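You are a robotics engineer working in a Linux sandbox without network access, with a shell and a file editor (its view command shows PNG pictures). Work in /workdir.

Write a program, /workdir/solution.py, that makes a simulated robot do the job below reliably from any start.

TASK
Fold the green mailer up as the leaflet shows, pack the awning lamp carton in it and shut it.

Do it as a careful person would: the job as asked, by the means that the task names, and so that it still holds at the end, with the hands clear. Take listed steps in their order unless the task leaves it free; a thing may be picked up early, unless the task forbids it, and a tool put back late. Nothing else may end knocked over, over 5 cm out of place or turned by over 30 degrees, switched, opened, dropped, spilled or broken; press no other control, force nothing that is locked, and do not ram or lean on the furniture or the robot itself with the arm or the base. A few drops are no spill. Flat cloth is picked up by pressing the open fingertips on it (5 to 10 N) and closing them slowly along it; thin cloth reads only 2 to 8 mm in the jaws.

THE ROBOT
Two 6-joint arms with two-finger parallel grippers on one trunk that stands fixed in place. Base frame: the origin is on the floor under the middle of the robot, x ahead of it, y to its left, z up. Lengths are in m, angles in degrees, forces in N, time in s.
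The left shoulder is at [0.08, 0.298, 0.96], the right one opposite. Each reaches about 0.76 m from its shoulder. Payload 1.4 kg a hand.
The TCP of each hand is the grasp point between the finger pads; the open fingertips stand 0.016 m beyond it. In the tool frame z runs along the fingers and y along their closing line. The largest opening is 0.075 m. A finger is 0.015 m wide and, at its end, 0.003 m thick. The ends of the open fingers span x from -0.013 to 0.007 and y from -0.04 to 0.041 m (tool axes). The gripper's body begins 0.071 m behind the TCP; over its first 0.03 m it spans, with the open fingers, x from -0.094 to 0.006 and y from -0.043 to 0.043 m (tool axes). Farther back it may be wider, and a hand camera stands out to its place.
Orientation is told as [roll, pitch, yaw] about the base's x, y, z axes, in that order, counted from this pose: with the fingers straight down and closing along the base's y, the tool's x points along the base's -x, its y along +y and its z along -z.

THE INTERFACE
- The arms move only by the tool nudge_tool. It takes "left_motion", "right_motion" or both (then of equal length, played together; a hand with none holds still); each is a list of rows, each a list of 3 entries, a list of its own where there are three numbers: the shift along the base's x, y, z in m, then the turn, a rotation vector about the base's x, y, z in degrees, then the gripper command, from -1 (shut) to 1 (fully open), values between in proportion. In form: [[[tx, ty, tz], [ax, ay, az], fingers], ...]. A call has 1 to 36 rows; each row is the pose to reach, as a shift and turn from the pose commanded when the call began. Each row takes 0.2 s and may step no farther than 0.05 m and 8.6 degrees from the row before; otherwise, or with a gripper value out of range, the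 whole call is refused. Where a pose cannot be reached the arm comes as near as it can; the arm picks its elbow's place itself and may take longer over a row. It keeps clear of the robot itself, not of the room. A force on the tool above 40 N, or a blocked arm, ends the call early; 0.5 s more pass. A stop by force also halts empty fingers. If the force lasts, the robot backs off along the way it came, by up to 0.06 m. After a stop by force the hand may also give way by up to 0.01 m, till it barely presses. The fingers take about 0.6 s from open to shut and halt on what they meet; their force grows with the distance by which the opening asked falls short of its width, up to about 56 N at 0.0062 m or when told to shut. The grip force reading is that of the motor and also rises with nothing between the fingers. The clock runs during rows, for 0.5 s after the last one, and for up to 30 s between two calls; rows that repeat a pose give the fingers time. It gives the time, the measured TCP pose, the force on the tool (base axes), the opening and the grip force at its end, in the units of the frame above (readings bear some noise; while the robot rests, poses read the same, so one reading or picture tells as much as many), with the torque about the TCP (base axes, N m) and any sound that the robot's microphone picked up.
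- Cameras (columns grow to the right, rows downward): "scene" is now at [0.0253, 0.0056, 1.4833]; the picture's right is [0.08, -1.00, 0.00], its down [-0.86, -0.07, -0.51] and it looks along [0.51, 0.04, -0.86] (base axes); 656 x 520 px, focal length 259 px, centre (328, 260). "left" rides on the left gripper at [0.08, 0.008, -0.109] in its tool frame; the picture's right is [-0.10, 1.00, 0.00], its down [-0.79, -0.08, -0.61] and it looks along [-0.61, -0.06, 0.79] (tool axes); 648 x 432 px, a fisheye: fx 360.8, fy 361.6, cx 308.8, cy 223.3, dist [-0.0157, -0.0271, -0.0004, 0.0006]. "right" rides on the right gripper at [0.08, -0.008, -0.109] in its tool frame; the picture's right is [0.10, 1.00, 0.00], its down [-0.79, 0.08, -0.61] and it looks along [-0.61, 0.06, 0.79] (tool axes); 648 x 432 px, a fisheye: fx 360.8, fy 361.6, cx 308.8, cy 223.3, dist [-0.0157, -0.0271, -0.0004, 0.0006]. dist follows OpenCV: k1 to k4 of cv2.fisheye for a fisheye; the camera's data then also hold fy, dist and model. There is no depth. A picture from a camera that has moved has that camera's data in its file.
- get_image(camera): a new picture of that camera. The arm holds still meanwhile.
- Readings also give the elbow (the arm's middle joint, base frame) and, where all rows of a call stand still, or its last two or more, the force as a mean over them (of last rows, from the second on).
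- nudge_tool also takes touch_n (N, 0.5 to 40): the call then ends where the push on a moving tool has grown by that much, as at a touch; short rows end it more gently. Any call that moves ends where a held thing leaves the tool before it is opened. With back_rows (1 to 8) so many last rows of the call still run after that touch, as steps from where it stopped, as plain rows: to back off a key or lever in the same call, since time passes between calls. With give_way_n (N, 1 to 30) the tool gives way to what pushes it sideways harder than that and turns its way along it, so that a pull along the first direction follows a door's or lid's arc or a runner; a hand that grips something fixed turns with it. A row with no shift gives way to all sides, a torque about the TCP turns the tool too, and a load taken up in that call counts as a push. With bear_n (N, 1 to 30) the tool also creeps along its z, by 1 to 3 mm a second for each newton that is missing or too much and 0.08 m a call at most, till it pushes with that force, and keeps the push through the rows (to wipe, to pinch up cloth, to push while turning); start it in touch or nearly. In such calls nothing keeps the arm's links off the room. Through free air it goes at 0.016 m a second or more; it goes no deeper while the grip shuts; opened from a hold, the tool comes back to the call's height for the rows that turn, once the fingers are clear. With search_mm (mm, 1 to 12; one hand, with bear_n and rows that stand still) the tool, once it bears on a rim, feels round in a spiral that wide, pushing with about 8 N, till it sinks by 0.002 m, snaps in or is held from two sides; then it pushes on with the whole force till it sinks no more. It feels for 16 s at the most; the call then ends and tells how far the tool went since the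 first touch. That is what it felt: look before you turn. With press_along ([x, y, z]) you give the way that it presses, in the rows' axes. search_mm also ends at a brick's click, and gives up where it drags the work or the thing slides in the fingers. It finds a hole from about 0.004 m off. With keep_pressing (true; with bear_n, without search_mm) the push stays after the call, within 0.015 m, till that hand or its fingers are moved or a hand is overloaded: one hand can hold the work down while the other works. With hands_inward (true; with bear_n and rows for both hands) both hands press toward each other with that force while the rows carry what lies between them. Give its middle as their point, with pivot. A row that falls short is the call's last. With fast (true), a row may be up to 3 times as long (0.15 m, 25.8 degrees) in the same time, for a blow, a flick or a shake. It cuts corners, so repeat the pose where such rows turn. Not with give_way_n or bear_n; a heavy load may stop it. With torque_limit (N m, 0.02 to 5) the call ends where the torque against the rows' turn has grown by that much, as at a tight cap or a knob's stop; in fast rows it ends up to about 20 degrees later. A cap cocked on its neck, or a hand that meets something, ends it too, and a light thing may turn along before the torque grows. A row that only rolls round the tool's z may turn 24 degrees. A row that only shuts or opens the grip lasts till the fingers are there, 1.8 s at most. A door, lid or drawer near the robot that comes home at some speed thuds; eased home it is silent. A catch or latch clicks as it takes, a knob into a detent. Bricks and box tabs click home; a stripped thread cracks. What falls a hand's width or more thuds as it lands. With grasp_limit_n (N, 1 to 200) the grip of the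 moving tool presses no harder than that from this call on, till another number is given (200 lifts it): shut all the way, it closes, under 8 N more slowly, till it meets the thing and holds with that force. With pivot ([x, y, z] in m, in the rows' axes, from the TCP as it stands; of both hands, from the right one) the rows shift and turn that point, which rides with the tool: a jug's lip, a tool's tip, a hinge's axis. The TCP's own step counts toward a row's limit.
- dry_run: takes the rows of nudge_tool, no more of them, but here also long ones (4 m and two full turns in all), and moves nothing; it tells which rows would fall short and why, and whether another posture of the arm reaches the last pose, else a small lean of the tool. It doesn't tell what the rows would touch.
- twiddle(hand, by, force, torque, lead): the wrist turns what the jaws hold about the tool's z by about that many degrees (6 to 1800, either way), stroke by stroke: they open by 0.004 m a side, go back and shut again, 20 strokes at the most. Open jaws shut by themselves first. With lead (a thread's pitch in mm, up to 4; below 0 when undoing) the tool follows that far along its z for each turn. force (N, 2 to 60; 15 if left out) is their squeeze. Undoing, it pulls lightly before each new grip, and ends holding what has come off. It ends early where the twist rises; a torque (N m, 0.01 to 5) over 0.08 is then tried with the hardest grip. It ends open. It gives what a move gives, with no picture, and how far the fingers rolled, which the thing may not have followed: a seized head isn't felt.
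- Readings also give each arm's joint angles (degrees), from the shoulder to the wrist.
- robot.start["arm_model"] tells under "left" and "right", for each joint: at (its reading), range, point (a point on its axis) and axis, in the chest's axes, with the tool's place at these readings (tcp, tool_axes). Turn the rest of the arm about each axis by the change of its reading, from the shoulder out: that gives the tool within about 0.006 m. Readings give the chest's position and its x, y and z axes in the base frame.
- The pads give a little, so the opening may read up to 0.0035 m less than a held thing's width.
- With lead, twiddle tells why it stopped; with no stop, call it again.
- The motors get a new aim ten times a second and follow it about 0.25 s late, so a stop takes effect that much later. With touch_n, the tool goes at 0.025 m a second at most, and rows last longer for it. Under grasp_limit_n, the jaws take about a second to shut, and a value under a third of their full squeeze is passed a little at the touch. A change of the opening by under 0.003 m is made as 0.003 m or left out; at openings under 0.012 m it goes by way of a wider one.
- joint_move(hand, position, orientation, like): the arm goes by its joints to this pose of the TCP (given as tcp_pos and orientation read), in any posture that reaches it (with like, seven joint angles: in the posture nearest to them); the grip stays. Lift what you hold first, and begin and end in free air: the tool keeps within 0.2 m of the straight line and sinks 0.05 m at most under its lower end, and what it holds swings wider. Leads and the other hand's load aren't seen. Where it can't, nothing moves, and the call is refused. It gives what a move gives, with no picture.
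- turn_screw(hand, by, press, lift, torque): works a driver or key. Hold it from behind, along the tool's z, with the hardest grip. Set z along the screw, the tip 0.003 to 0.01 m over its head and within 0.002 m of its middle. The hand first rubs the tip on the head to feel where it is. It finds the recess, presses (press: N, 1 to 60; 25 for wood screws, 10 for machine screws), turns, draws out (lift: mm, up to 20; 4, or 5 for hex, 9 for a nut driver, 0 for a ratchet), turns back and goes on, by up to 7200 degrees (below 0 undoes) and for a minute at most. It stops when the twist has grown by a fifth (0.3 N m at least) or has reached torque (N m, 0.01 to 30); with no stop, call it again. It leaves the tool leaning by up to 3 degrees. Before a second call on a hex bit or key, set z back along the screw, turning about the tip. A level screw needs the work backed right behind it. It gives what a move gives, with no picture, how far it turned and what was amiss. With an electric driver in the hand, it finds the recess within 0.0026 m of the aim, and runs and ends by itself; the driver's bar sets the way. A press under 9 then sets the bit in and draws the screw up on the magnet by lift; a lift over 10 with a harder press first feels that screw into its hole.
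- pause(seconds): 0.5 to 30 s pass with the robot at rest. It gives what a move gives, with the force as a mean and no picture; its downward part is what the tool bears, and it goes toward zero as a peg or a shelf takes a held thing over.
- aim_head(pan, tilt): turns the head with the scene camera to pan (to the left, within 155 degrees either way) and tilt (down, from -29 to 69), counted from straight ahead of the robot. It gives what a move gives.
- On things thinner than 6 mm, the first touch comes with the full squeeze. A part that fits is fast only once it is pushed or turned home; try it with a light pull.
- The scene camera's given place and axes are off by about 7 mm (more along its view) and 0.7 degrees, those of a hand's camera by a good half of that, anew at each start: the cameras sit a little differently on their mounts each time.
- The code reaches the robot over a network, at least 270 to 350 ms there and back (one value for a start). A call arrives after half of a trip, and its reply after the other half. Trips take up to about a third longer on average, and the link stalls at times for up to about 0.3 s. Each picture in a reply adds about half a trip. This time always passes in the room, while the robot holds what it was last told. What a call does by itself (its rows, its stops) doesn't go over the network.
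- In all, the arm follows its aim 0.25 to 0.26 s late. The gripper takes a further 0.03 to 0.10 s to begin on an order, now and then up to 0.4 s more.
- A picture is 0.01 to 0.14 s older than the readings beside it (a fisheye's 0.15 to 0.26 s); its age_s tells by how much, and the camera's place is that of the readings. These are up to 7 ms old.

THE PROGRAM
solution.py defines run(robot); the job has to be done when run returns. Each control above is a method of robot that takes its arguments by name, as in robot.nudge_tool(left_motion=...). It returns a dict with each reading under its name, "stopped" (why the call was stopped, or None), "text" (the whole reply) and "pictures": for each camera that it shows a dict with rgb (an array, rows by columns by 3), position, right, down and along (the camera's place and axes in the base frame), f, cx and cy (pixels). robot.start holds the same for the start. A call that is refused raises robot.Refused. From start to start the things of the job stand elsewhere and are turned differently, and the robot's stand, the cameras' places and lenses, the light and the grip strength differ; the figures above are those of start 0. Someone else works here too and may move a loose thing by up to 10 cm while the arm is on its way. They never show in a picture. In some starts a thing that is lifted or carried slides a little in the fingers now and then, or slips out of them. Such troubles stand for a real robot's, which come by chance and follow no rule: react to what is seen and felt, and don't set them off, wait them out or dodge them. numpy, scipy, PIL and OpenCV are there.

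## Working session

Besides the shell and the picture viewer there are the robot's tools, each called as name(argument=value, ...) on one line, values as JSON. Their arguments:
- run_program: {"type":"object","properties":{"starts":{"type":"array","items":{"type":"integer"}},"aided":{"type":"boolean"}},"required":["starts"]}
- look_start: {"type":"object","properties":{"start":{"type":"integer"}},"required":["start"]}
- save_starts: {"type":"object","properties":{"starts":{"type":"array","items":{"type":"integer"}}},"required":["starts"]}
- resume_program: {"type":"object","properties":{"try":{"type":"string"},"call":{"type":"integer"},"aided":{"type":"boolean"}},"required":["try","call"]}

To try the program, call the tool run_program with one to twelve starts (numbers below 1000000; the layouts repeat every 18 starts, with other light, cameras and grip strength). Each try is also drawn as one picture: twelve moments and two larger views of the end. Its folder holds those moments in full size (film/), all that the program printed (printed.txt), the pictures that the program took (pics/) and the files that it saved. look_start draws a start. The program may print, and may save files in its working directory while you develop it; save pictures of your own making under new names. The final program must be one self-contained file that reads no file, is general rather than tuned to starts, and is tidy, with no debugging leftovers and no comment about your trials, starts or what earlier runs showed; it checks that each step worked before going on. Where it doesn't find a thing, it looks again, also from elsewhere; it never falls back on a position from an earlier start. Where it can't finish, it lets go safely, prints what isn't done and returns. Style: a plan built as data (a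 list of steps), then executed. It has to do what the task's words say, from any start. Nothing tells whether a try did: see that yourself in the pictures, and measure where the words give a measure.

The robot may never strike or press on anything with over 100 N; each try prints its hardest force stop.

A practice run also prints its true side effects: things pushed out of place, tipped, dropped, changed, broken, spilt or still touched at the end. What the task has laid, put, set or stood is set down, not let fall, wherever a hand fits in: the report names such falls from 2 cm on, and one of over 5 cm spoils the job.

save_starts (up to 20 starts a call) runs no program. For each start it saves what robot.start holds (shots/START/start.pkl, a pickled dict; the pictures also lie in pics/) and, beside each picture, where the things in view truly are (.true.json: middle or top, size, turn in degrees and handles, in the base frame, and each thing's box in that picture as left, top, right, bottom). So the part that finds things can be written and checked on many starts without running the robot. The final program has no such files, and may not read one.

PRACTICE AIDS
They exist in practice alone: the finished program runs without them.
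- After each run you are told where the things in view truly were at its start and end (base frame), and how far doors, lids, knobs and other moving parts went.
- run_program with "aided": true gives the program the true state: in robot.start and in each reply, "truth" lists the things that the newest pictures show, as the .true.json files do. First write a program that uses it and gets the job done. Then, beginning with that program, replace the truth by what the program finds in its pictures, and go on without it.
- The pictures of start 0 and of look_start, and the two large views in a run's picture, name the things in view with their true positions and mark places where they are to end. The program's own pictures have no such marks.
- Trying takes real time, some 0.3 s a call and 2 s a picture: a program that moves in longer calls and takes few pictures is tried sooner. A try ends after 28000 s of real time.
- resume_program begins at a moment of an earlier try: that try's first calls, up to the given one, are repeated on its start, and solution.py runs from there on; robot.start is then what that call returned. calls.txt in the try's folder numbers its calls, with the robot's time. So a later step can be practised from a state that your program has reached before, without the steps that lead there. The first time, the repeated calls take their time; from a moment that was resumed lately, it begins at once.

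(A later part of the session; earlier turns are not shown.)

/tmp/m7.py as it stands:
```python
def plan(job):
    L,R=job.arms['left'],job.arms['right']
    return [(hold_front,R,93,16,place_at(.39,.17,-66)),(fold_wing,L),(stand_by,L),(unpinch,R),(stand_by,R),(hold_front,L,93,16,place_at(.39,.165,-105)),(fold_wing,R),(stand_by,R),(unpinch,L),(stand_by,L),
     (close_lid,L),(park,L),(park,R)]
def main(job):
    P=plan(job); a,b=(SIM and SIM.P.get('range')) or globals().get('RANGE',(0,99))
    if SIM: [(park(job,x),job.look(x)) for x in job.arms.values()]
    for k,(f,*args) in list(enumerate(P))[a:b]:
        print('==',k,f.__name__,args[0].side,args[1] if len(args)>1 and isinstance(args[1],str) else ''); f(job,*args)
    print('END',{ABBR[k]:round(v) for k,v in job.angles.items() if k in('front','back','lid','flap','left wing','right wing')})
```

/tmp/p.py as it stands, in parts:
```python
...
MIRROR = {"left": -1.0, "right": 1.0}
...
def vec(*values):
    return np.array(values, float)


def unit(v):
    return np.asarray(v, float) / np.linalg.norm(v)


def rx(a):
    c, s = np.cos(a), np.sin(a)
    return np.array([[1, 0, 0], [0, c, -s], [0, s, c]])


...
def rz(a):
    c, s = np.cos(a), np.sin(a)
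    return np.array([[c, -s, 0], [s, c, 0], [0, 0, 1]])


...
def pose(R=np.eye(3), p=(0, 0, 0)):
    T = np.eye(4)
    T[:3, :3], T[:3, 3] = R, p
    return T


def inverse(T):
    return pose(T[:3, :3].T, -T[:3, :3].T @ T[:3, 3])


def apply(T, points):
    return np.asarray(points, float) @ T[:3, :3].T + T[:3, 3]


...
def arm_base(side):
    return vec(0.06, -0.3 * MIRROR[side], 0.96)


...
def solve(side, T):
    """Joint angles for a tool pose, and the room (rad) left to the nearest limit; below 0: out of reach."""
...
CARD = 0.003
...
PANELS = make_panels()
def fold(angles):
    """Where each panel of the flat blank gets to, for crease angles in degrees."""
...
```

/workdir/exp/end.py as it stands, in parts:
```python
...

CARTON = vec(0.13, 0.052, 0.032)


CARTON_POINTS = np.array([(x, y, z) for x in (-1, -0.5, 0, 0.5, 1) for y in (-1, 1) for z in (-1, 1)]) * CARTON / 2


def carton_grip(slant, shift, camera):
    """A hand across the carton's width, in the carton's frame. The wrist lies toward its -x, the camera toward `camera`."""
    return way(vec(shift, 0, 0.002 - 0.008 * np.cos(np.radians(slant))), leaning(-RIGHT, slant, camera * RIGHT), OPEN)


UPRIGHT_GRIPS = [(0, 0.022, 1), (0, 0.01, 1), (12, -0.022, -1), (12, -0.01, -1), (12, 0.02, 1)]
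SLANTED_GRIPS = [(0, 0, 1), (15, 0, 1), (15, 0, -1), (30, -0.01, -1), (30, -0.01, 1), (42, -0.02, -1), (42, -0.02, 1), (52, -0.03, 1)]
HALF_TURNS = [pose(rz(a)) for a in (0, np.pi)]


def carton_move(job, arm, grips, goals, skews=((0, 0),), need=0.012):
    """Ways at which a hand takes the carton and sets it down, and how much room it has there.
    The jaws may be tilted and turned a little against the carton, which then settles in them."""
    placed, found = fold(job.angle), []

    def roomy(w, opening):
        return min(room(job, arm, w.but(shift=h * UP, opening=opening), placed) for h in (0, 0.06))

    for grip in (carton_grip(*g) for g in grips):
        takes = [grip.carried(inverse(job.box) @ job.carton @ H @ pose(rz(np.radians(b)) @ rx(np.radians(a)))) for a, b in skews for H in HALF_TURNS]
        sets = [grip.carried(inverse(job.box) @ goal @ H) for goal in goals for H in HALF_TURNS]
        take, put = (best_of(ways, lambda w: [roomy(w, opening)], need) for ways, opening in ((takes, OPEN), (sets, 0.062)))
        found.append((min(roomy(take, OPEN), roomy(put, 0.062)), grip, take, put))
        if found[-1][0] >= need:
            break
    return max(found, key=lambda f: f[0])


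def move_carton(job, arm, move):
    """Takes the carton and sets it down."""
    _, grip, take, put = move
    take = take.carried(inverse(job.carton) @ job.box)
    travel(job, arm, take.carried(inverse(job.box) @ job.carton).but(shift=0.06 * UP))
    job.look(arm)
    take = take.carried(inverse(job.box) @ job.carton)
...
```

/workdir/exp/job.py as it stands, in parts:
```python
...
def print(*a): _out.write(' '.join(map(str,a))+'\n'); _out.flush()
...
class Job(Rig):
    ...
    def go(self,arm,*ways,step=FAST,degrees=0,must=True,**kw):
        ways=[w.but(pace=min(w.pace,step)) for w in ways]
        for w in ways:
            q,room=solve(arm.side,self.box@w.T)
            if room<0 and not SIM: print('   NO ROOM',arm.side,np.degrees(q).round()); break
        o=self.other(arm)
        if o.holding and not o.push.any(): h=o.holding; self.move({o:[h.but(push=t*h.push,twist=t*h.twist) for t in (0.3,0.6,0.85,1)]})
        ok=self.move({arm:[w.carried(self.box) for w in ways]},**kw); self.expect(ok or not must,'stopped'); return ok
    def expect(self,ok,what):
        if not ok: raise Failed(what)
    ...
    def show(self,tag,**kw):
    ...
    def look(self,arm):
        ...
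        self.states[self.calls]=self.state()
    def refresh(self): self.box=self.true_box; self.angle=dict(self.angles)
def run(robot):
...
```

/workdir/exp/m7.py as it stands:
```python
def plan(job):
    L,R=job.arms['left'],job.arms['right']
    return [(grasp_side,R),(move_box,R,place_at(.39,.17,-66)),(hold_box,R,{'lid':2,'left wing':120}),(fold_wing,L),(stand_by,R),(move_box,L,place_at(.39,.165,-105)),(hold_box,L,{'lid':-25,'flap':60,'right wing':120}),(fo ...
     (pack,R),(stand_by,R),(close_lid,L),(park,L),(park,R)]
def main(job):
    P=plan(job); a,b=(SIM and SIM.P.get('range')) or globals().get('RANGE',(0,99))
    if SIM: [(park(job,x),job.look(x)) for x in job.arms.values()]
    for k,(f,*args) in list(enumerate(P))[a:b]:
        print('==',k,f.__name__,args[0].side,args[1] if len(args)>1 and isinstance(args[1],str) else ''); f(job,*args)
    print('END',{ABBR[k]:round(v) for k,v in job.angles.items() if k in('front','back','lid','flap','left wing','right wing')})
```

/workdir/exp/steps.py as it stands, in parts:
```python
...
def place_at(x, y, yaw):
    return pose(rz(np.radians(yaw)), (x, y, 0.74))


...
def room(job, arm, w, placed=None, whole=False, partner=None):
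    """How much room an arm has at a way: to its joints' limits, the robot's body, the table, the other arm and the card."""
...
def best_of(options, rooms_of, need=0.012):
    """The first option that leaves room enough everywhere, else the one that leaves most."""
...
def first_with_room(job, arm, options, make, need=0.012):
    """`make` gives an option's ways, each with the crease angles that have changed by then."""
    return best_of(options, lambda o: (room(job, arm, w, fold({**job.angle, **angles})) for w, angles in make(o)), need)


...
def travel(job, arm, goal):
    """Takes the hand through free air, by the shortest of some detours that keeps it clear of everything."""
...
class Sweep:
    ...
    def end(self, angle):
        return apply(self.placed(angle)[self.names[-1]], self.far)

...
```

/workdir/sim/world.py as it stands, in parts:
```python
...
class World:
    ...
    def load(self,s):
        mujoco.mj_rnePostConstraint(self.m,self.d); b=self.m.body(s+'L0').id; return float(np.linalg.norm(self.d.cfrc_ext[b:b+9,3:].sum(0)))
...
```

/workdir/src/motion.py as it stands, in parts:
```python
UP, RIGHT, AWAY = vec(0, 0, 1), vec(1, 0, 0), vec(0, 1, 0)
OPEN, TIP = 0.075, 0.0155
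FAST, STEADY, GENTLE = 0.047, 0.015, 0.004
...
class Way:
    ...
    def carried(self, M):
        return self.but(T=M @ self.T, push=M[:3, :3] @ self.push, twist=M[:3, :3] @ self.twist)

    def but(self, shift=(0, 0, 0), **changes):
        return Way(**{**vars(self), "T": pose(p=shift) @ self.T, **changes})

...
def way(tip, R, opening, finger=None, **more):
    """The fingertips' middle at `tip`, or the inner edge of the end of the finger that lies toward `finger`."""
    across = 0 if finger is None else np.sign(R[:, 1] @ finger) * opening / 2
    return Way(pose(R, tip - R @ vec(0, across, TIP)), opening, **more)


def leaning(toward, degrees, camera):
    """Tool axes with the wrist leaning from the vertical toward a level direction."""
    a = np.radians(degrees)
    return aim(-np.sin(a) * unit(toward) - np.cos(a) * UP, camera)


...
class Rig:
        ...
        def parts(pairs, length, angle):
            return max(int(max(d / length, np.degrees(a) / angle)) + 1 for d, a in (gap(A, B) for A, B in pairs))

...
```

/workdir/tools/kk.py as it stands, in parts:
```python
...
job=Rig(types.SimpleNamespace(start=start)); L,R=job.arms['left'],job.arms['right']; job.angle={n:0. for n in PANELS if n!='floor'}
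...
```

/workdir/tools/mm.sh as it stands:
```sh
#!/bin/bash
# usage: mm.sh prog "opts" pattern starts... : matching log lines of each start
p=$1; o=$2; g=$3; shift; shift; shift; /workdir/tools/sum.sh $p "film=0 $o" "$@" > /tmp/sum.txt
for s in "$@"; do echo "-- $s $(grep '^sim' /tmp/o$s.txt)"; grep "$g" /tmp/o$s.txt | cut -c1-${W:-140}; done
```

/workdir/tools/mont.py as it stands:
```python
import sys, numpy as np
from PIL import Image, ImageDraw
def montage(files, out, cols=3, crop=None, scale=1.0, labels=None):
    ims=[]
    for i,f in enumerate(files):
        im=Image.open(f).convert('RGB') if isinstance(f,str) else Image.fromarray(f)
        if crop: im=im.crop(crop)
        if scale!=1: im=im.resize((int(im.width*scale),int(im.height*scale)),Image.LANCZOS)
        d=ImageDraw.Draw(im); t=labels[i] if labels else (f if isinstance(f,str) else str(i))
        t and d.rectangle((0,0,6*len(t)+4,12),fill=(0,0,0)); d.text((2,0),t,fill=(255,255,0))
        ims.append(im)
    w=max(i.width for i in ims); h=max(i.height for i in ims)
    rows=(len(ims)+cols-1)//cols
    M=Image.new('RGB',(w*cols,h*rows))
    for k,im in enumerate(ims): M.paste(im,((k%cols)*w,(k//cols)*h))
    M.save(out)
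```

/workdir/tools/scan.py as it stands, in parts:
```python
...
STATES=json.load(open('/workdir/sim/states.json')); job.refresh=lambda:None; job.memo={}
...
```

```bash
cd /workdir; cat tools/scan.py; cat tools/kk.py; cat tools/bx.sh tools/sum.sh; python3 -c "
import json;d=json.load(open('sim/states.json'));print({k:v for k,v in d.items() if k in('b','bf','c')})"
```

```text
"""room of a step's best option over box places: exec after kk"""
SIM=None
exec(open('/workdir/tools/kk.py').read()); exec(open('/workdir/exp/end.py').read())
import json
STATES=json.load(open('/workdir/sim/states.json')); job.refresh=lambda:None; job.memo={}
class Done(Exception): pass
def best_of(options,rooms_of,need=0.012):
    best,most=None,-9
    for o in options:
        least=9
        for f in rooms_of(o):
            least=min(least,f)
            if least<=most: break
        if least>most: best,most=o,least
    raise Done(most,best)
def probe(place,st,f,*args):
    job.box=place_at(*place); job.angle={**{n:0. for n in PANELS if n!='floor'},**(STATES[st] if isinstance(st,str) else st)}
    try: f(job,*args)
    except Done as e: return e.args
"""kinematic scratch: exec this for a fake job"""
import types,pickle,os
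os.chdir('/tmp')
for f in ['src/kin','src/cam','src/model','src/body','src/motion','exp/steps']: exec(open(f'/workdir/{f}.py').read())
np.set_printoptions(precision=3,suppress=True,linewidth=170)
start=pickle.load(open('/workdir/shots/7/start.pkl','rb'))
job=Rig(types.SimpleNamespace(start=start)); L,R=job.arms['left'],job.arms['right']; job.angle={n:0. for n in PANELS if n!='floor'}
for a in (L,R): a.aim=solve(a.side,way(vec(0.2,-0.6*MIRROR[a.side],1.0),leaning(vec(-1,0,0),0,vec(-1,0,0)),0).T)[0]
def parts(arm,w,placed=None):
    q,turning=solve(arm.side,job.box@w.T); c=balls(arm.side,q,w.opening); r=BALL_RADIUS-WORKING; o=job.other(arm)
    return np.degrees(q).round(),np.array([0.15*turning,body_clearance(arm.side,c),(c[:,2]-r-0.74).min(),arm_clearance(c,balls(o.side,o.aim,o.opening)),(card_clearance(placed,apply(inverse(job.box),c))-r).min() if placed else 9])
#!/bin/bash
# usage: bx.sh out.py files...
o=$1; shift; cd /workdir; cat src/kin.py src/cam.py src/model.py src/body.py src/fit.py src/mount.py src/motion.py exp/job.py "$@" > $o
#!/bin/bash
# usage: sum.sh prog "opts" starts... : one line per start
p=$1; o=$2; shift; shift; rm -f /tmp/o[0-9]*.txt; echo "$@" | tr ' ' '\n' | xargs -P2 -I{} sh -c "python3 /workdir/sim/run.py $p {} $o > /tmp/o{}.txt 2>&1"
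for s in "$@"; do f=/tmp/o$s.txt; if grep -q "FAILED\|Traceback" $f; then echo "$s FAIL $(grep '^==' $f | tail -1) | $(grep 'TEXT' $f | grep -v click | tail -1 | cut -c12-100) | $(grep 'FAILED\|Error' $f | tail -1 | cut -c1-110)"; else echo "$s ok clicks=$(grep -c click $f) $(grep '^END' $f | cut -c1-170) $(grep '^sim' $f | cut -c1-9)"; fi; done
{'b': {'back': 90, 'front': 90, 'left back ear': 90, 'left front ear': 90, 'left outer': 90, 'left top': 90, 'left inner': 90, 'right back ear': 90, 'right front ear': 90, 'right outer': 90, 'right top': 90, 'right inner': 90}, 'c': {'back': 90, 'front': 90, 'left back ear': 90, 'left front ear': 90, 'left outer': 90, 'left top': 90, 'left inner': 90, 'right back ear': 90, 'right front ear': 90, 'right outer': 90, 'right top': 90, 'right inner': 90, 'lid': -8, 'flap': 56, 'left wing': 102, 'right wing': 102}, 'bf': {'back': 90, 'front': 90, 'left back ear': 90, 'left front ear': 90, 'left outer': 90, 'left top': 90, 'left inner': 90, 'right back ear': 90, 'right front ear': 90, 'right outer': 90, 'right top': 90, 'right inner': 90, 'lid': -10, 'flap': 59, 'left wing': 100}}
```

```bash
cd /workdir; cat sim/run.py; wc -l sim/*.py; ls /tmp/*.py | head -30
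```

```text
"""usage: run.py prog.py start [k=v ...]"""
import sys,time,os
sys.path[:0]=['/workdir/sim','/workdir/tools']
from world import *
from mont import montage
def trial(prog,start,out=None,extra={},**par):
    W=World(start,**par); out=out or f'/tmp/sim{start}'; os.makedirs(out,exist_ok=True); src=open(prog).read(); os.chdir(out)
    G={'SIM':W,**extra}; exec(compile(src,prog,'exec'),G); W.job=G['run'](W); return W,G
if __name__=='__main__':
    par={k:(v if k in('st','arm') else eval(v)) for k,v in (a.split('=',1) for a in sys.argv[3:])}; t=time.time(); par.setdefault('film',1); par.setdefault('blind',1); keep=par.pop('keep',20)
    if 'st' in par: par['angles']=json.load(open('/workdir/sim/states.json'))[str(par.pop('st'))]
    W,G=trial(os.path.abspath(sys.argv[1]),int(sys.argv[2]),**par)
    print(open('log.txt').read()); print('sim',round(W.d.time),'real',round(time.time()-t),{k:round(v,2) for k,v in W.P.items() if k in('k','mu_f','mu_c','sett')})
    if W.film: montage([f for _,f in W.film][-keep:],'/workdir/out/film.png',cols=4,labels=[l for l,_ in W.film][-keep:])
    if getattr(W,'cuts',None): montage(W.cuts[-35:],'/workdir/out/cut.png',cols=7,labels=['']*35)
   15 sim/run.py
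  204 sim/world.py
  219 total
/tmp/a.py
/tmp/cut.py
/tmp/e.py
/tmp/end.py
/tmp/k1.py
/tmp/k2.py
/tmp/k3.py
/tmp/k4.py
/tmp/l.py
/tmp/m7.py
/tmp/p.py
/tmp/p2.py
/tmp/pb.py
/tmp/q.py
/tmp/s.py
/tmp/s1.py
/tmp/st.py
/tmp/t1.py
/tmp/t2.py
/tmp/t3.py
/tmp/top.py
/tmp/x.py
```

```bash
cd /workdir; cat > /tmp/k5.py <<'E'
exec(open('/workdir/tools/scan.py').read())
job.box=place_at(.39,.17,-106); job.angle={**{n:0. for n in PANELS if n!='floor'},**STATES['c'],'back':84}
placed=fold(job.angle)
for g in UPRIGHT_GRIPS+[(20,0.02,1),(20,-0.02,-1),(0,0,1),(0,-0.01,1)]:
  for H in HALF_TURNS:
    for v in (-0.004,-0.015,-0.025):
      w=carton_grip(*g).carried(pose(p=(0,v,CARD+0.016))@H).but(opening=0.062)
      print(g,H[0,0].round(),v,*parts(R,w,placed),parts(R,w.but(shift=0.06*UP),placed)[1],round(room(job,R,w,placed),3))
E
python3 /tmp/k5.py
```

```text
(0, 0.022, 1) 1.0 -0.004 [ 56.  85. -76.  -9.   0. -18.] [-0.111  0.108  0.053  0.326 -0.006] [-0.122  0.128  0.106  0.303  0.007] -0.111
(0, 0.022, 1) 1.0 -0.015 [ 57.  85. -76.  -9.   0. -17.] [-0.107  0.105  0.054  0.318  0.   ] [-0.117  0.12   0.106  0.295  0.015] -0.107
(0, 0.022, 1) 1.0 -0.025 [ 58.  85. -76.  -9.   0. -16.] [-0.103  0.103  0.054  0.311  0.009] [-0.114  0.113  0.107  0.287  0.023] -0.103
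(0, 0.022, 1) -1.0 -0.004 [ 55.  85. -76.  -9.   0. 161.] [-0.111  0.113  0.057  0.328  0.004] [-0.111  0.138  0.113  0.306 -0.002] -0.111
(0, 0.022, 1) -1.0 -0.015 [ 56.  85. -76.  -8.   0. 162.] [-0.114  0.111  0.057  0.321 -0.004] [-0.114  0.13   0.114  0.298  0.005] -0.114
(0, 0.022, 1) -1.0 -0.025 [ 57.  85. -76.  -8.   0. 163.] [-0.117  0.108  0.057  0.314 -0.003] [-0.117  0.123  0.114  0.291  0.014] -0.117
(0, 0.01, 1) 1.0 -0.004 [ 56.  85. -76.  -9.   0. -18.] [-0.126  0.107  0.053  0.323 -0.006] [-0.136  0.125  0.104  0.301  0.01 ] -0.126
(0, 0.01, 1) 1.0 -0.015 [ 57.  85. -76.  -9.   0. -17.] [-0.122  0.104  0.053  0.316  0.003] [-0.132  0.117  0.105  0.293  0.019] -0.122
(0, 0.01, 1) 1.0 -0.025 [ 58.  85. -76.  -9.   0. -16.] [-0.118  0.102  0.053  0.309  0.012] [-0.129  0.11   0.105  0.285  0.027] -0.118
(0, 0.01, 1) -1.0 -0.004 [ 54.  85. -76.  -8.   0. 160.] [-0.11   0.115  0.058  0.33   0.   ] [-0.11   0.141  0.115  0.308 -0.001] -0.11
(0, 0.01, 1) -1.0 -0.015 [ 55.  85. -76.  -8.   0. 161.] [-0.113  0.112  0.058  0.323 -0.   ] [-0.113  0.133  0.116  0.3    0.003] -0.113
(0, 0.01, 1) -1.0 -0.025 [ 56.  85. -76.  -8.   0. 162.] [-0.116  0.11   0.058  0.316 -0.006] [-0.116  0.126  0.117  0.293  0.011] -0.116
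(12, -0.022, -1) 1.0 -0.004 [ 56.  85. -76.   3.   4. 162.] [-0.124  0.11   0.058  0.326 -0.005] [-0.135  0.117  0.11   0.304  0.014] -0.124
(12, -0.022, -1) 1.0 -0.015 [ 57.  85. -76.   3.   4. 163.] [-0.12   0.107  0.059  0.318  0.004] [-0.131  0.11   0.11   0.296  0.021] -0.12
(12, -0.022, -1) 1.0 -0.025 [ 58.  85. -76.   3.   3. 164.] [-0.121  0.103  0.059  0.311  0.012] [-0.127  0.103  0.111  0.288  0.028] -0.121
(12, -0.022, -1) -1.0 -0.004 [ 55.  84. -76. -19.  -4. -19.] [-0.048  0.115  0.064  0.331  0.01 ] [-0.059  0.142  0.121  0.308  0.021] -0.048
(12, -0.022, -1) -1.0 -0.015 [ 56.  84. -76. -19.  -4. -18.] [-0.044  0.112  0.064  0.322  0.001] [-0.055  0.14   0.121  0.299  0.028] -0.044
(12, -0.022, -1) -1.0 -0.025 [ 57.  84. -76. -19.  -4. -17.] [-0.04   0.11   0.064  0.314 -0.001] [-0.051  0.135  0.122  0.291  0.034] -0.04
(12, -0.01, -1) 1.0 -0.004 [ 55.  85. -76.   3.   4. 162.] [-0.115  0.111  0.059  0.328 -0.006] [-0.12   0.12   0.112  0.307  0.012] -0.115
(12, -0.01, -1) 1.0 -0.015 [ 56.  85. -76.   3.   4. 163.] [-0.117  0.108  0.06   0.32   0.001] [-0.117  0.112  0.112  0.298  0.019] -0.117
(12, -0.01, -1) 1.0 -0.025 [ 57.  85. -76.   3.   3. 164.] [-0.12   0.106  0.06   0.313  0.009] [-0.12   0.105  0.113  0.29   0.026] -0.12
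(12, -0.01, -1) -1.0 -0.004 [ 55.  84. -76. -19.  -4. -18.] [-0.061  0.113  0.063  0.328  0.006] [-0.073  0.14   0.119  0.306  0.023] -0.061
(12, -0.01, -1) -1.0 -0.015 [ 56.  84. -76. -20.  -4. -17.] [-0.057  0.111  0.063  0.32  -0.002] [-0.068  0.138  0.119  0.297  0.031] -0.057
(12, -0.01, -1) -1.0 -0.025 [ 57.  84. -76. -20.  -3. -16.] [-0.054  0.108  0.063  0.312 -0.   ] [-0.065  0.132  0.12   0.289  0.037] -0.054
(12, 0.02, 1) 1.0 -0.004 [ 57.  87. -76.   1.   3. -17.] [-0.18   0.098  0.044  0.326  0.003] [-0.188  0.107  0.093  0.302  0.03 ] -0.18
(12, 0.02, 1) 1.0 -0.015 [ 58.  87. -76.   1.   3. -16.] [-0.175  0.095  0.045  0.319  0.002] [-0.184  0.099  0.093  0.295  0.032] -0.175
(12, 0.02, 1) 1.0 -0.025 [ 59.  87. -76.   1.   3. -15.] [-0.172  0.093  0.045  0.312  0.002] [-0.18   0.093  0.094  0.288  0.033] -0.172
(12, 0.02, 1) -1.0 -0.004 [ 53.  66. -35. -42.  -4. 160.] [-0.109  0.148  0.05   0.333  0.004] [-0.109  0.148  0.11   0.308 -0.006] -0.109
(12, 0.02, 1) -1.0 -0.015 [ 54.  64. -32. -43.  -4. 161.] [-0.112  0.137  0.05   0.327 -0.001] [-0.112  0.137  0.11   0.302 -0.002] -0.112
(12, 0.02, 1) -1.0 -0.025 [ 55.  63. -30. -45.  -4. 162.] [-0.114  0.127  0.05   0.322 -0.006] [-0.114  0.128  0.11   0.297  0.006] -0.114
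(20, 0.02, 1) 1.0 -0.004 [ 58.  88. -76.   7.   6. -15.] [-0.224  0.09   0.04   0.33  -0.005] [-0.231  0.095  0.087  0.305  0.021] -0.224
(20, 0.02, 1) 1.0 -0.015 [ 59.  88. -76.   7.   5. -15.] [-0.22   0.087  0.04   0.323 -0.006] [-0.226  0.088  0.087  0.298  0.021] -0.22
(20, 0.02, 1) 1.0 -0.025 [ 59.  88. -76.   7.   5. -14.] [-0.216  0.083  0.04   0.317 -0.007] [-0.223  0.081  0.087  0.292  0.021] -0.216
(20, 0.02, 1) -1.0 -0.004 [ 52.  59. -18. -60.  -7. 159.] [-0.108  0.146  0.044  0.345 -0.   ] [-0.108  0.146  0.104  0.323 -0.007] -0.108
(20, 0.02, 1) -1.0 -0.015 [ 53.  58. -16. -61.  -7. 161.] [-0.111  0.135  0.044  0.339 -0.004] [-0.111  0.135  0.104  0.317 -0.001] -0.111
(20, 0.02, 1) -1.0 -0.025 [ 54.  58. -15. -62.  -7. 162.] [-0.114  0.126  0.044  0.334 -0.006] [-0.114  0.126  0.104  0.311  0.009] -0.114
(20, -0.02, -1) 1.0 -0.004 [ 57.  85. -76.  10.   6. 164.] [-0.168  0.104  0.059  0.324  0.003] [-0.178  0.105  0.108  0.302  0.027] -0.168
(20, -0.02, -1) 1.0 -0.015 [ 58.  85. -76.  10.   6. 164.] [-0.163  0.097  0.06   0.316  0.005] [-0.174  0.098  0.109  0.294  0.034] -0.163
(20, -0.02, -1) 1.0 -0.025 [ 58.  85. -76.  10.   5. 165.] [-0.16   0.09   0.06   0.309  0.007] [-0.17   0.092  0.109  0.287  0.041] -0.16
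(20, -0.02, -1) -1.0 -0.004 [ 54.  67. -42. -45.  -7. -19.] [0.053 0.159 0.068 0.344 0.01 ] [0.032 0.159 0.128 0.319 0.025] -0.022
(20, -0.02, -1) -1.0 -0.015 [ 55.  66. -39. -46.  -6. -18.] [0.06  0.148 0.068 0.337 0.005] [0.041 0.149 0.128 0.311 0.029] -0.025
(20, -0.02, -1) -1.0 -0.025 [ 56.  65. -37. -47.  -6. -17.] [0.066 0.139 0.068 0.33  0.002] [0.048 0.139 0.128 0.304 0.034] -0.031
(0, 0, 1) 1.0 -0.004 [ 57.  85. -76.  -9.   0. -17.] [-0.139  0.105  0.052  0.321 -0.003] [-0.149  0.123  0.103  0.299  0.013] -0.139
(0, 0, 1) 1.0 -0.015 [ 58.  85. -76.  -9.   0. -16.] [-0.134  0.103  0.052  0.314  0.006] [-0.145  0.115  0.103  0.291  0.021] -0.134
(0, 0, 1) 1.0 -0.025 [ 59.  85. -76.  -9.   0. -15.] [-0.131  0.101  0.052  0.307  0.014] [-0.141  0.108  0.103  0.284  0.029] -0.131
(0, 0, 1) -1.0 -0.004 [ 54.  79. -65. -14.   0. 160.] [-0.109  0.132  0.058  0.334 -0.003] [-0.109  0.144  0.117  0.31  -0.   ] -0.109
(0, 0, 1) -1.0 -0.015 [ 55.  76. -59. -17.   0. 161.] [-0.112  0.135  0.059  0.328  0.001] [-0.112  0.136  0.118  0.302  0.001] -0.112
(0, 0, 1) -1.0 -0.025 [ 56.  74. -54. -19.   0. 162.] [-0.115  0.126  0.058  0.323 -0.006] [-0.115  0.128  0.119  0.295  0.009] -0.115
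(0, -0.01, 1) 1.0 -0.004 [ 57.  85. -76.  -9.   0. -17.] [-0.151  0.104  0.051  0.32  -0.001] [-0.162  0.121  0.101  0.298  0.016] -0.151
(0, -0.01, 1) 1.0 -0.015 [ 58.  85. -76.  -9.   0. -16.] [-0.147  0.102  0.051  0.312  0.008] [-0.158  0.114  0.102  0.29   0.024] -0.147
(0, -0.01, 1) 1.0 -0.025 [ 59.  85. -76.  -9.   0. -15.] [-0.143  0.1    0.052  0.306  0.016] [-0.154  0.107  0.102  0.283  0.032] -0.143
(0, -0.01, 1) -1.0 -0.004 [ 53.  72. -52. -21.   0. 159.] [-0.108  0.143  0.058  0.34  -0.001] [-0.108  0.145  0.119  0.314  0.002] -0.108
(0, -0.01, 1) -1.0 -0.015 [ 55.  71. -48. -23.   0. 161.] [-0.111  0.133  0.058  0.335  0.001] [-0.111  0.135  0.119  0.308  0.006] -0.111
(0, -0.01, 1) -1.0 -0.025 [ 56.  69. -45. -24.   0. 162.] [-0.114  0.123  0.058  0.33  -0.006] [-0.114  0.125  0.119  0.302  0.013] -0.114
```

```bash
cd /workdir; ls shots/5 shots/5/pics; cat tools/mont.py; python3 - <<'E'
import sys; sys.path.insert(0,'tools')
from mont import montage
import pickle,numpy as np
ims=[pickle.load(open(f'shots/{k}/start.pkl','rb'))['pictures']['scene']['rgb'][20:400,60:620] for k in (0,1,4,5,6,7,10,11,12)]
montage(ims,'out/a.png',cols=3,labels=[str(k) for k in (0,1,4,5,6,7,10,11,12)])
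E
```

```text
shots/5:
pics
start.pkl

shots/5/pics:
000_left.json
000_left.png
000_left.true.json
000_right.json
000_right.png
000_right.true.json
000_scene.json
000_scene.png
000_scene.true.json
import sys, numpy as np
from PIL import Image, ImageDraw
def montage(files, out, cols=3, crop=None, scale=1.0, labels=None):
    ims=[]
    for i,f in enumerate(files):
        im=Image.open(f).convert('RGB') if isinstance(f,str) else Image.fromarray(f)
        if crop: im=im.crop(crop)
        if scale!=1: im=im.resize((int(im.width*scale),int(im.height*scale)),Image.LANCZOS)
        d=ImageDraw.Draw(im); t=labels[i] if labels else (f if isinstance(f,str) else str(i))
        t and d.rectangle((0,0,6*len(t)+4,12),fill=(0,0,0)); d.text((2,0),t,fill=(255,255,0))
        ims.append(im)
    w=max(i.width for i in ims); h=max(i.height for i in ims)
    rows=(len(ims)+cols-1)//cols
    M=Image.new('RGB',(w*cols,h*rows))
    for k,im in enumerate(ims): M.paste(im,((k%cols)*w,(k//cols)*h))
    M.save(out)
```

View /workdir/out/a.png

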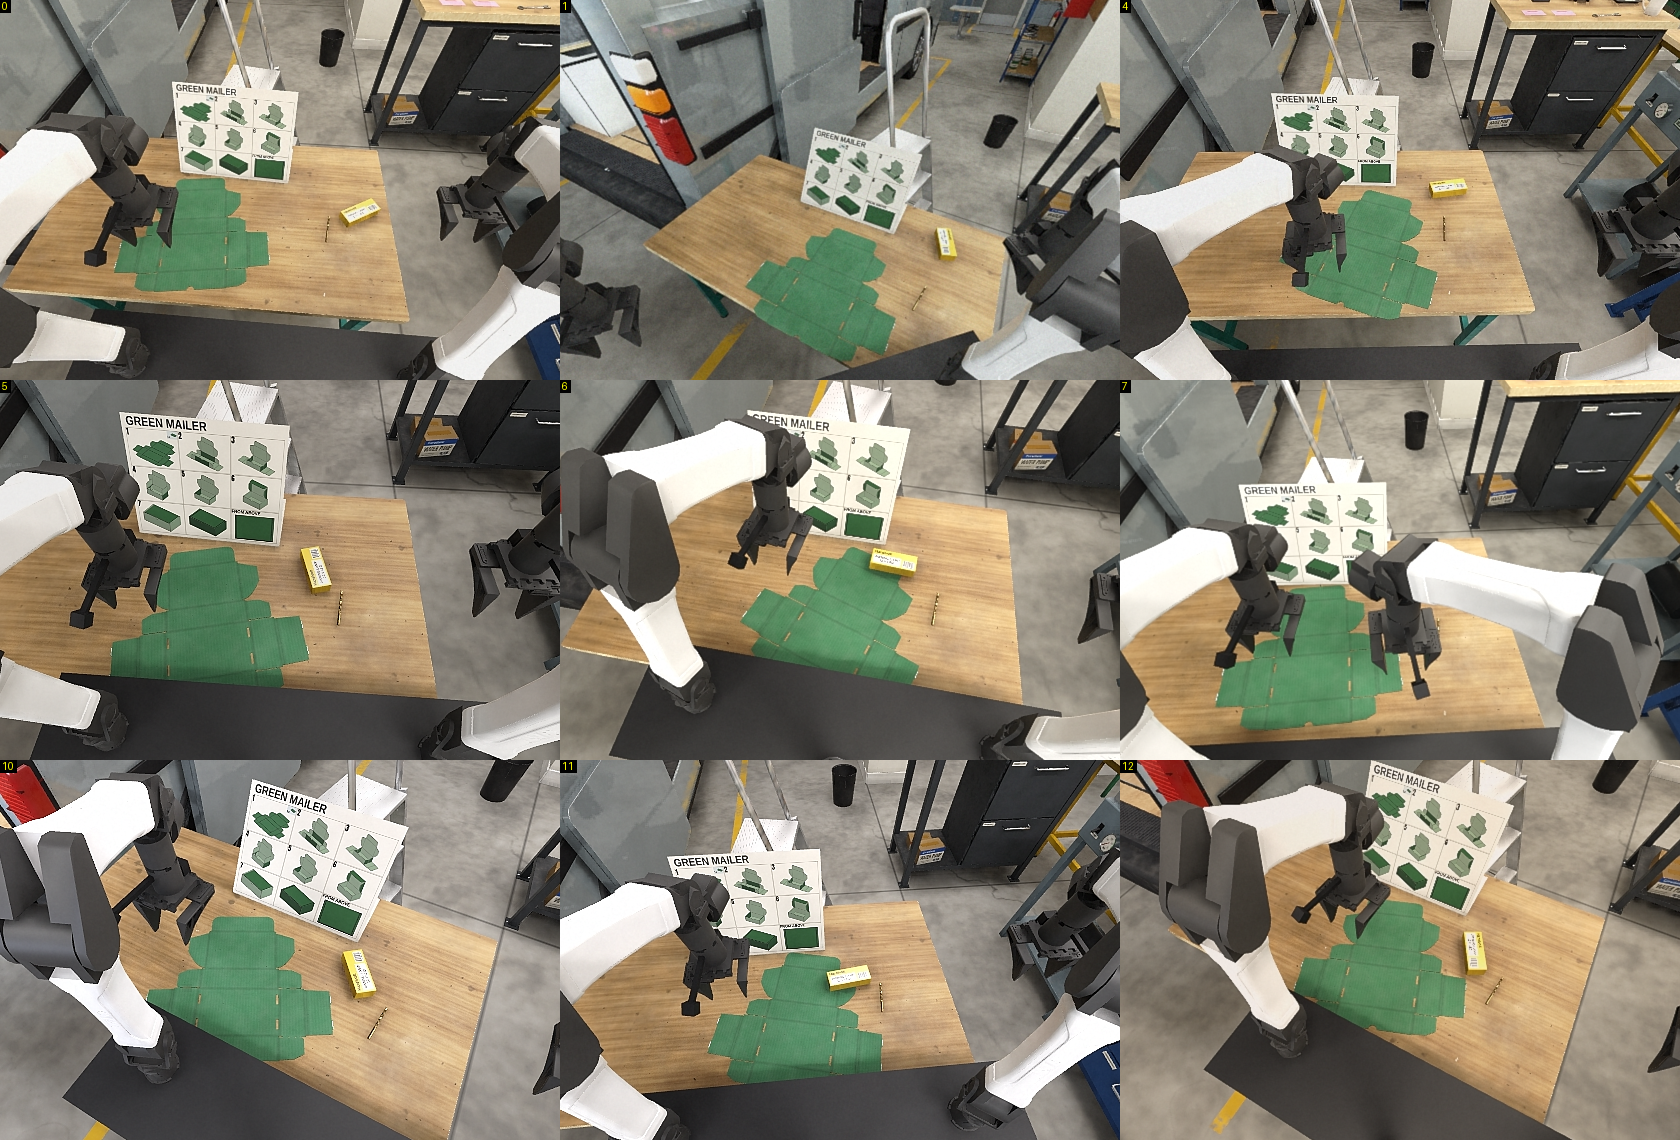

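```bash
cd /workdir; python3 - <<'E'
s=open('exp/end.py').read()
i=s.index('CARTON = vec(0.13')
s=s[:i]+'''CARTON = vec(0.13, 0.052, 0.032)
CARTON_POINTS = np.array([(x, y, z) for x in (-1, -0.5, 0, 0.5, 1) for y in (-1, 1) for z in (-1, 1)]) * CARTON / 2
HALF_TURNS = [pose(rz(a)) for a in (0, np.pi)]

# Grips across the carton's width, in its frame: the hand's lean along it, its place along it, and the camera's side.
CARTON_GRIPS = [way(vec(shift, 0, 0.002 - 0.008 * np.cos(np.radians(lean))), leaning(-RIGHT, lean, camera * RIGHT), OPEN)
                for lean, shift, camera in ((24, -0.02, -1), (32, -0.02, -1), (24, -0.008, -1), (12, -0.02, -1), (0, 0.015, 1),
                                            (15, 0, 1), (30, -0.01, 1), (42, -0.025, -1), (42, -0.025, 1))]


def carton_move(job, arm, goals, skews=((0, 0),), need=0.01):
    """How much room a hand has to take the carton and set it down, with its grip and its ways there.
    The jaws may be tilted and turned a little against the carton, which then settles in them."""
    placed, found = fold(job.angle), []

    def rooms_of(w):
        return (room(job, arm, w.but(shift=h * UP), placed) for h in (0, 0.06))

    for grip in CARTON_GRIPS:
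        takes = [grip.carried(inverse(job.box) @ job.carton @ H @ pose(rz(np.radians(b)) @ rx(np.radians(a)))) for a, b in skews for H in HALF_TURNS]
        puts = [grip.but(opening=0.062).carried(inverse(job.box) @ goal @ H) for goal in goals for H in HALF_TURNS]
        take, put = (best_of(ways, rooms_of, need) for ways in (takes, puts))
        found.append((min(*rooms_of(take), *rooms_of(put)), grip, take, put))
        if found[-1][0] >= need:
            break
    return max(found, key=lambda f: f[0])


def move_carton(job, arm, grip, take, put):
    """Takes the carton and sets it down."""
    on_carton = take.carried(inverse(job.carton) @ job.box)
    travel(job, arm, take.but(shift=0.06 * UP))
    job.look(arm)
    take = on_carton.carried(inverse(job.box) @ job.carton)
    job.go(arm, take.but(shift=0.03 * UP), take, step=0.012)
    job.go(arm, *[take.but(opening=0)] * 3, grip=9)
    job.expect(arm.opening > 0.045, 'carton')
    job.show('taken')
    job.go(arm, take.but(shift=0.06 * UP, opening=0), step=0.02)
    arm.load, held = apply(inverse(grip.T), CARTON_POINTS), put.but(opening=0)
    travel(job, arm, held.but(shift=0.085 * UP))
    job.expect(arm.opening > 0.045, 'carton')
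    job.look(arm)
    job.go(arm, held.but(shift=0.08 * UP), held.but(shift=0.012 * UP), held.but(push=-UP, pace=GENTLE), step=0.015)
    job.show('set')
    arm.load = None
    job.go(arm, put, put, put.but(shift=0.06 * UP), grip=200, step=0.02)
    job.show('left')
    print('   carton', (1e3 * (inverse(job.true_box) @ job.carton)[:3, 3]).round())


def draw_carton(job, arm):
    """A fingertip presses on the carton and draws it toward the shoulder."""
    inward = unit((arm_base(arm.side) - job.carton[:3, 3]) * (1, 1, 0))

    def at(lean, distance, force=0):
        tip = apply(job.carton, vec(0.035 * np.sign(job.carton[:3, 0] @ inward), 0, CARTON[2] / 2 + 0.003))
        return way(tip + distance * inward, leaning(inward, lean, -inward), 0, push=force * (0.5 * inward - UP)).carried(inverse(job.box))

    lean = first_with_room(job, arm, range(25, 76, 10), lambda a: [(at(a, d, 4).but(shift=h * UP), {}) for d in (0, 0.09) for h in (0, 0.05)])
    travel(job, arm, at(lean, 0).but(shift=0.05 * UP))
    job.look(arm)
    job.go(arm, at(lean, 0).but(shift=0.015 * UP), at(lean, 0).but(pace=GENTLE), at(lean, 0, 2), at(lean, 0.005, 4), at(lean, 0.09, 4),
           at(lean, 0.09), at(lean, 0.09).but(shift=0.05 * UP), step=0.012)
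    job.show('drawn')
    print('   carton', (1e3 * job.carton[:3, 3]).round(), lean)


def set_aside(job, arm):
    """Brings the carton to a bare place beside the work, or at least nearer."""
    move = carton_move(job, arm, job.bare_places(arm), [(0, 0), *[(a, b) for a in (0, -12, 12) for b in (-15, 15)]])
    print('   aside', round(move[0], 3))
    if move[0] > 0.008:
        move_carton(job, arm, *move[1:])
    else:
        draw_carton(job, arm)


def pack(job, arm):
    for _ in range(4):
        job.refresh()
        free, *move = carton_move(job, arm, [job.box @ pose(p=(0, v, CARD + CARTON[2] / 2)) for v in (-0.004, -0.01)], need=0.008)
        print('   packing', round(free, 3))
        if free > 0.004:
            return move_carton(job, arm, *move)
        set_aside(job, arm)
    job.expect(False, 'pack')
'''
open('exp/end.py','w').write(s)
s=open('exp/job.py').read()
s=s.replace("    def refresh(self):","""    def bare_places(self,arm): return [pose(rz(np.radians(a)),(0.33,-0.22*MIRROR[arm.side],0.756)) for a in (90,45,135,0)]
    def refresh(self):""")
open('exp/job.py','w').write(s)
s=open('tools/kk.py').read()
s=s.replace("a.aim=solve(","a.joints=a.aim=solve(")
open('tools/kk.py','w').write(s)
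E
cat > /tmp/k5.py <<'E'
exec(open('/workdir/tools/kk.py').read().replace("exec(open(f'/workdir/{f}.py').read())","SIM=None; exec(open(f'/workdir/{f}.py').read())")); exec(open('/workdir/exp/end.py').read())
import json,builtins,time
STATES=json.load(open('/workdir/sim/states.json'))
job.box=place_at(.39,.165,-105); job.angle={**{n:0. for n in PANELS if n!='floor'},**STATES['c'],'back':84}
C={0:(.582,-.269,-59),2:(.614,-.012,179),3:(.63,-.025,-13),4:(.738,-.245,-81),5:(.522,-.092,15),6:(.536,-.078,-94),7:(.774,-.127,-43),8:(.669,-.167,47),9:(.645,-.24,-47),10:(.519,.036,37),11:(.482,-.116,-83),12:(.543,.039,-152),13:(.704,-.133,59),14:(.602,-.141,173),15:(.728,-.151,116),16:(.633,-.252,-169),17:(.653,-.022,143),'p':(.33,-.22,90),'q':(.33,-.22,0),'r':(.3,-.2,45)}
P=builtins.print; print=lambda *a:0
for k,(x,y,a) in C.items():
    t=time.time()
    job.carton=pose(rz(np.radians(a)),(x,y,.756))
    m=carton_move(job,R,[job.box @ pose(p=(0, v, CARD + CARTON[2] / 2)) for v in (-0.004, -0.01)], need=0.008)
    n=carton_move(job,R,[pose(rz(np.radians(a)),(0.33,-0.22,0.756)) for a in (90,45,135,0)],[(0, 0), *[(a, b) for a in (0, -12, 12) for b in (-15, 15)]])
    P(k,round(m[0],3),CARTON_GRIPS.index(m[1]),round(n[0],3),CARTON_GRIPS.index(n[1]),round(time.time()-t,1))
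E
python3 /tmp/k5.py
```

```text
0 0.008 0 0.025 0 0.0
2 0.003 1 0.014 1 0.2
3 -0.001 7 0.018 1 0.2
4 -0.237 5 -0.114 7 0.5
5 0.008 0 0.051 0 0.0
6 0.008 0 0.025 0 0.0
7 -0.16 8 -0.058 8 0.5
8 -0.001 7 0.012 1 0.2
9 0.001 1 0.012 0 0.2
10 0.0 1 0.016 0 0.2
11 0.008 0 0.044 0 0.0
12 0.004 2 0.011 0 0.2
13 -0.066 7 0.022 7 0.4
14 0.008 0 0.025 0 0.0
15 -0.21 6 -0.079 8 0.5
16 0.008 0 0.024 0 0.0
17 -0.104 8 0.012 7 0.5
p 0.008 0 0.066 0 0.0
q 0.007 2 0.012 2 0.2
r 0.008 0 0.01 0 0.0
```

```bash
cd /workdir; tools/bx.sh /tmp/p.py exp/steps.py exp/end.py exp/m7.py; tools/mm.sh /tmp/p.py "film=0 err=0.001 st=c place=[.39,.165,-105] range=[11,13]" "carton\|packing\|aside\|FAIL\|Error\|TEXT\|travel\|left \|set " 0 7 4 13 | cut -c1-200
```

```text
-- 0 sim 28 real 8 {'k': 1.12, 'mu_f': 0.52, 'mu_c': 0.42, 'sett': 0.58}
   packing 0.004
   travel spare -0.006 [np.float64(0.06), np.float64(0.015)]
[12] set 22s @389,165,-105 r[12,-7,13]w52 
[13] left 24s @389,165,-105 r[10,-7,73]w62 
   carton [ 4. -7. 19.]
   travel spare -0.001 [np.float64(0.019), np.float64(0.083)]
-- 7 sim 31 real 9 {'k': 1.11, 'mu_f': 0.61, 'mu_c': 0.48, 'sett': 0.58}
   packing 0.005
   travel spare -0.005 [np.float64(0.06), np.float64(0.015)]
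[12] set 24s @389,165,-105 r[9,-9,14]w52 
[13] left 26s @389,165,-105 r[8,-9,75]w62 
   carton [ 3. -9. 19.]
   travel spare -0.001 [np.float64(0.019), np.float64(0.083)]
-- 4 sim 30 real 8 {'k': 1.27, 'mu_f': 0.55, 'mu_c': 0.5, 'sett': 0.58}
   packing 0.006
   travel spare -0.004 [np.float64(0.06), np.float64(0.015)]
[12] set 22s @389,165,-105 r[11,-11,15]w52 
[13] left 24s @389,165,-105 r[9,-10,75]w62 
   carton [  2. -11.  19.]
   travel spare -0.001 [np.float64(0.019), np.float64(0.083)]
-- 13 sim 30 real 9 {'k': 1.23, 'mu_f': 0.6, 'mu_c': 0.48, 'sett': 0.59}
   packing 0.006
   travel spare -0.004 [np.float64(0.06), np.float64(0.015)]
[12] set 23s @389,165,-105 r[10,-10,12]w52 
[13] left 25s @389,165,-105 r[7,-9,75]w62 
   carton [  1. -10.  19.]
   travel spare -0.002 [np.float64(0.018), np.float64(0.083)]
```

```bash
cd /workdir; grep -n "carton\|cyaw" sim/world.py | cut -c1-260; for c in "[.774,-.127] cyaw=-43" "[.738,-.245] cyaw=-81" "[.704,-.133] cyaw=59"; do tools/mm.sh /tmp/p.py "film=0 err=0.001 st=c place=[.39,.165,-105] range=[11,13] carton=$c" "carton\|packing\|aside\|FAIL\|Error\|TEXT\|drawn" 0 7  | cut -c1-200; done
```

```text
44:        if place: L['awning lamp carton']=dict(zip(('centre','yaw'),(P.get('carton',(.5,-.25)),P.get('cyaw',20))))
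45:        things=loose('carton',L['awning lamp carton'],(.065,.026,.016),.08,(225,200,60))
72:        self.wait(0.3); self.d.time=0; self.origin={n:self.body(n) for n in ('carton','bit') if n in self.look}
115:            r['truth']=[thing('green mailer',self.body('floor'),CARD/2),thing('awning lamp carton',self.body('carton'),0)]+[dict(name='green mailer '+LONG[n],now=round(a,1)) for n,a in self.angles().items()]
-- 0 sim 9 real 2 {'k': 1.12, 'mu_f': 0.52, 'mu_c': 0.42, 'sett': 0.58}
   packing -3.343
   aside -3.083
   TEXT 6 right hand out of reach, approached as far as the arm can: rows 8 (right: out of reach [-23.  64. -76.  -2.   2. -46.])
[6] FAILED stopped 9s @390,165,-105 r[640,306,193]w0 front=90 back=83 lid=-3 flap=56 LFE=90 LBE=90 LO=90 LT=90 LI=90 LW=102 RFE=90 RBE=90 RO
-- 7 sim 17 real 3 {'k': 1.11, 'mu_f': 0.61, 'mu_c': 0.48, 'sett': 0.58}
   packing -0.166
   aside -0.062
   TEXT 7 right hand out of reach, approached as far as the arm can: rows 1 (right: out of reach [  17.   79.  -76.  -26.    2. -118.])
[7] FAILED stopped 17s @389,165,-105 r[242,376,94]w0 front=90 back=83 lid=-3 flap=55 LFE=90 LBE=90 LO=90 LT=90 LI=90 LW=102 RFE=90 RBE=90 RO
-- 0 sim 17 real 3 {'k': 1.12, 'mu_f': 0.52, 'mu_c': 0.42, 'sett': 0.58}
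   packing -0.241
   aside -0.118
   TEXT 7 right hand out of reach, approached as far as the arm can: rows 5 (right: out of reach [   8.   81.  -76.  -30.   -0. -118.])
[7] FAILED stopped 16s @389,165,-105 r[318,421,78]w0 front=90 back=83 lid=-3 flap=55 LFE=90 LBE=90 LO=90 LT=90 LI=90 LW=102 RFE=90 RBE=90 RO
-- 7 sim 18 real 3 {'k': 1.11, 'mu_f': 0.61, 'mu_c': 0.48, 'sett': 0.58}
   packing -0.241
   aside -0.119
   TEXT 7 right hand out of reach, approached as far as the arm can: rows 5 (right: out of reach [   8.   81.  -76.  -31.    1. -118.])
[7] FAILED stopped 18s @389,165,-105 r[317,423,80]w0 front=90 back=83 lid=-3 flap=55 LFE=90 LBE=90 LO=90 LT=90 LI=90 LW=102 RFE=90 RBE=90 RO
-- 0 sim 29 real 9 {'k': 1.12, 'mu_f': 0.52, 'mu_c': 0.42, 'sett': 0.58}
   packing 0.004
   carton [ 5. -7. 19.]
-- 7 sim 47 real 9 {'k': 1.11, 'mu_f': 0.61, 'mu_c': 0.48, 'sett': 0.58}
   packing -0.062
   aside 0.023
   carton [385.  45.  16.]
   packing 0.006
   carton [ 2. -8. 19.]
```

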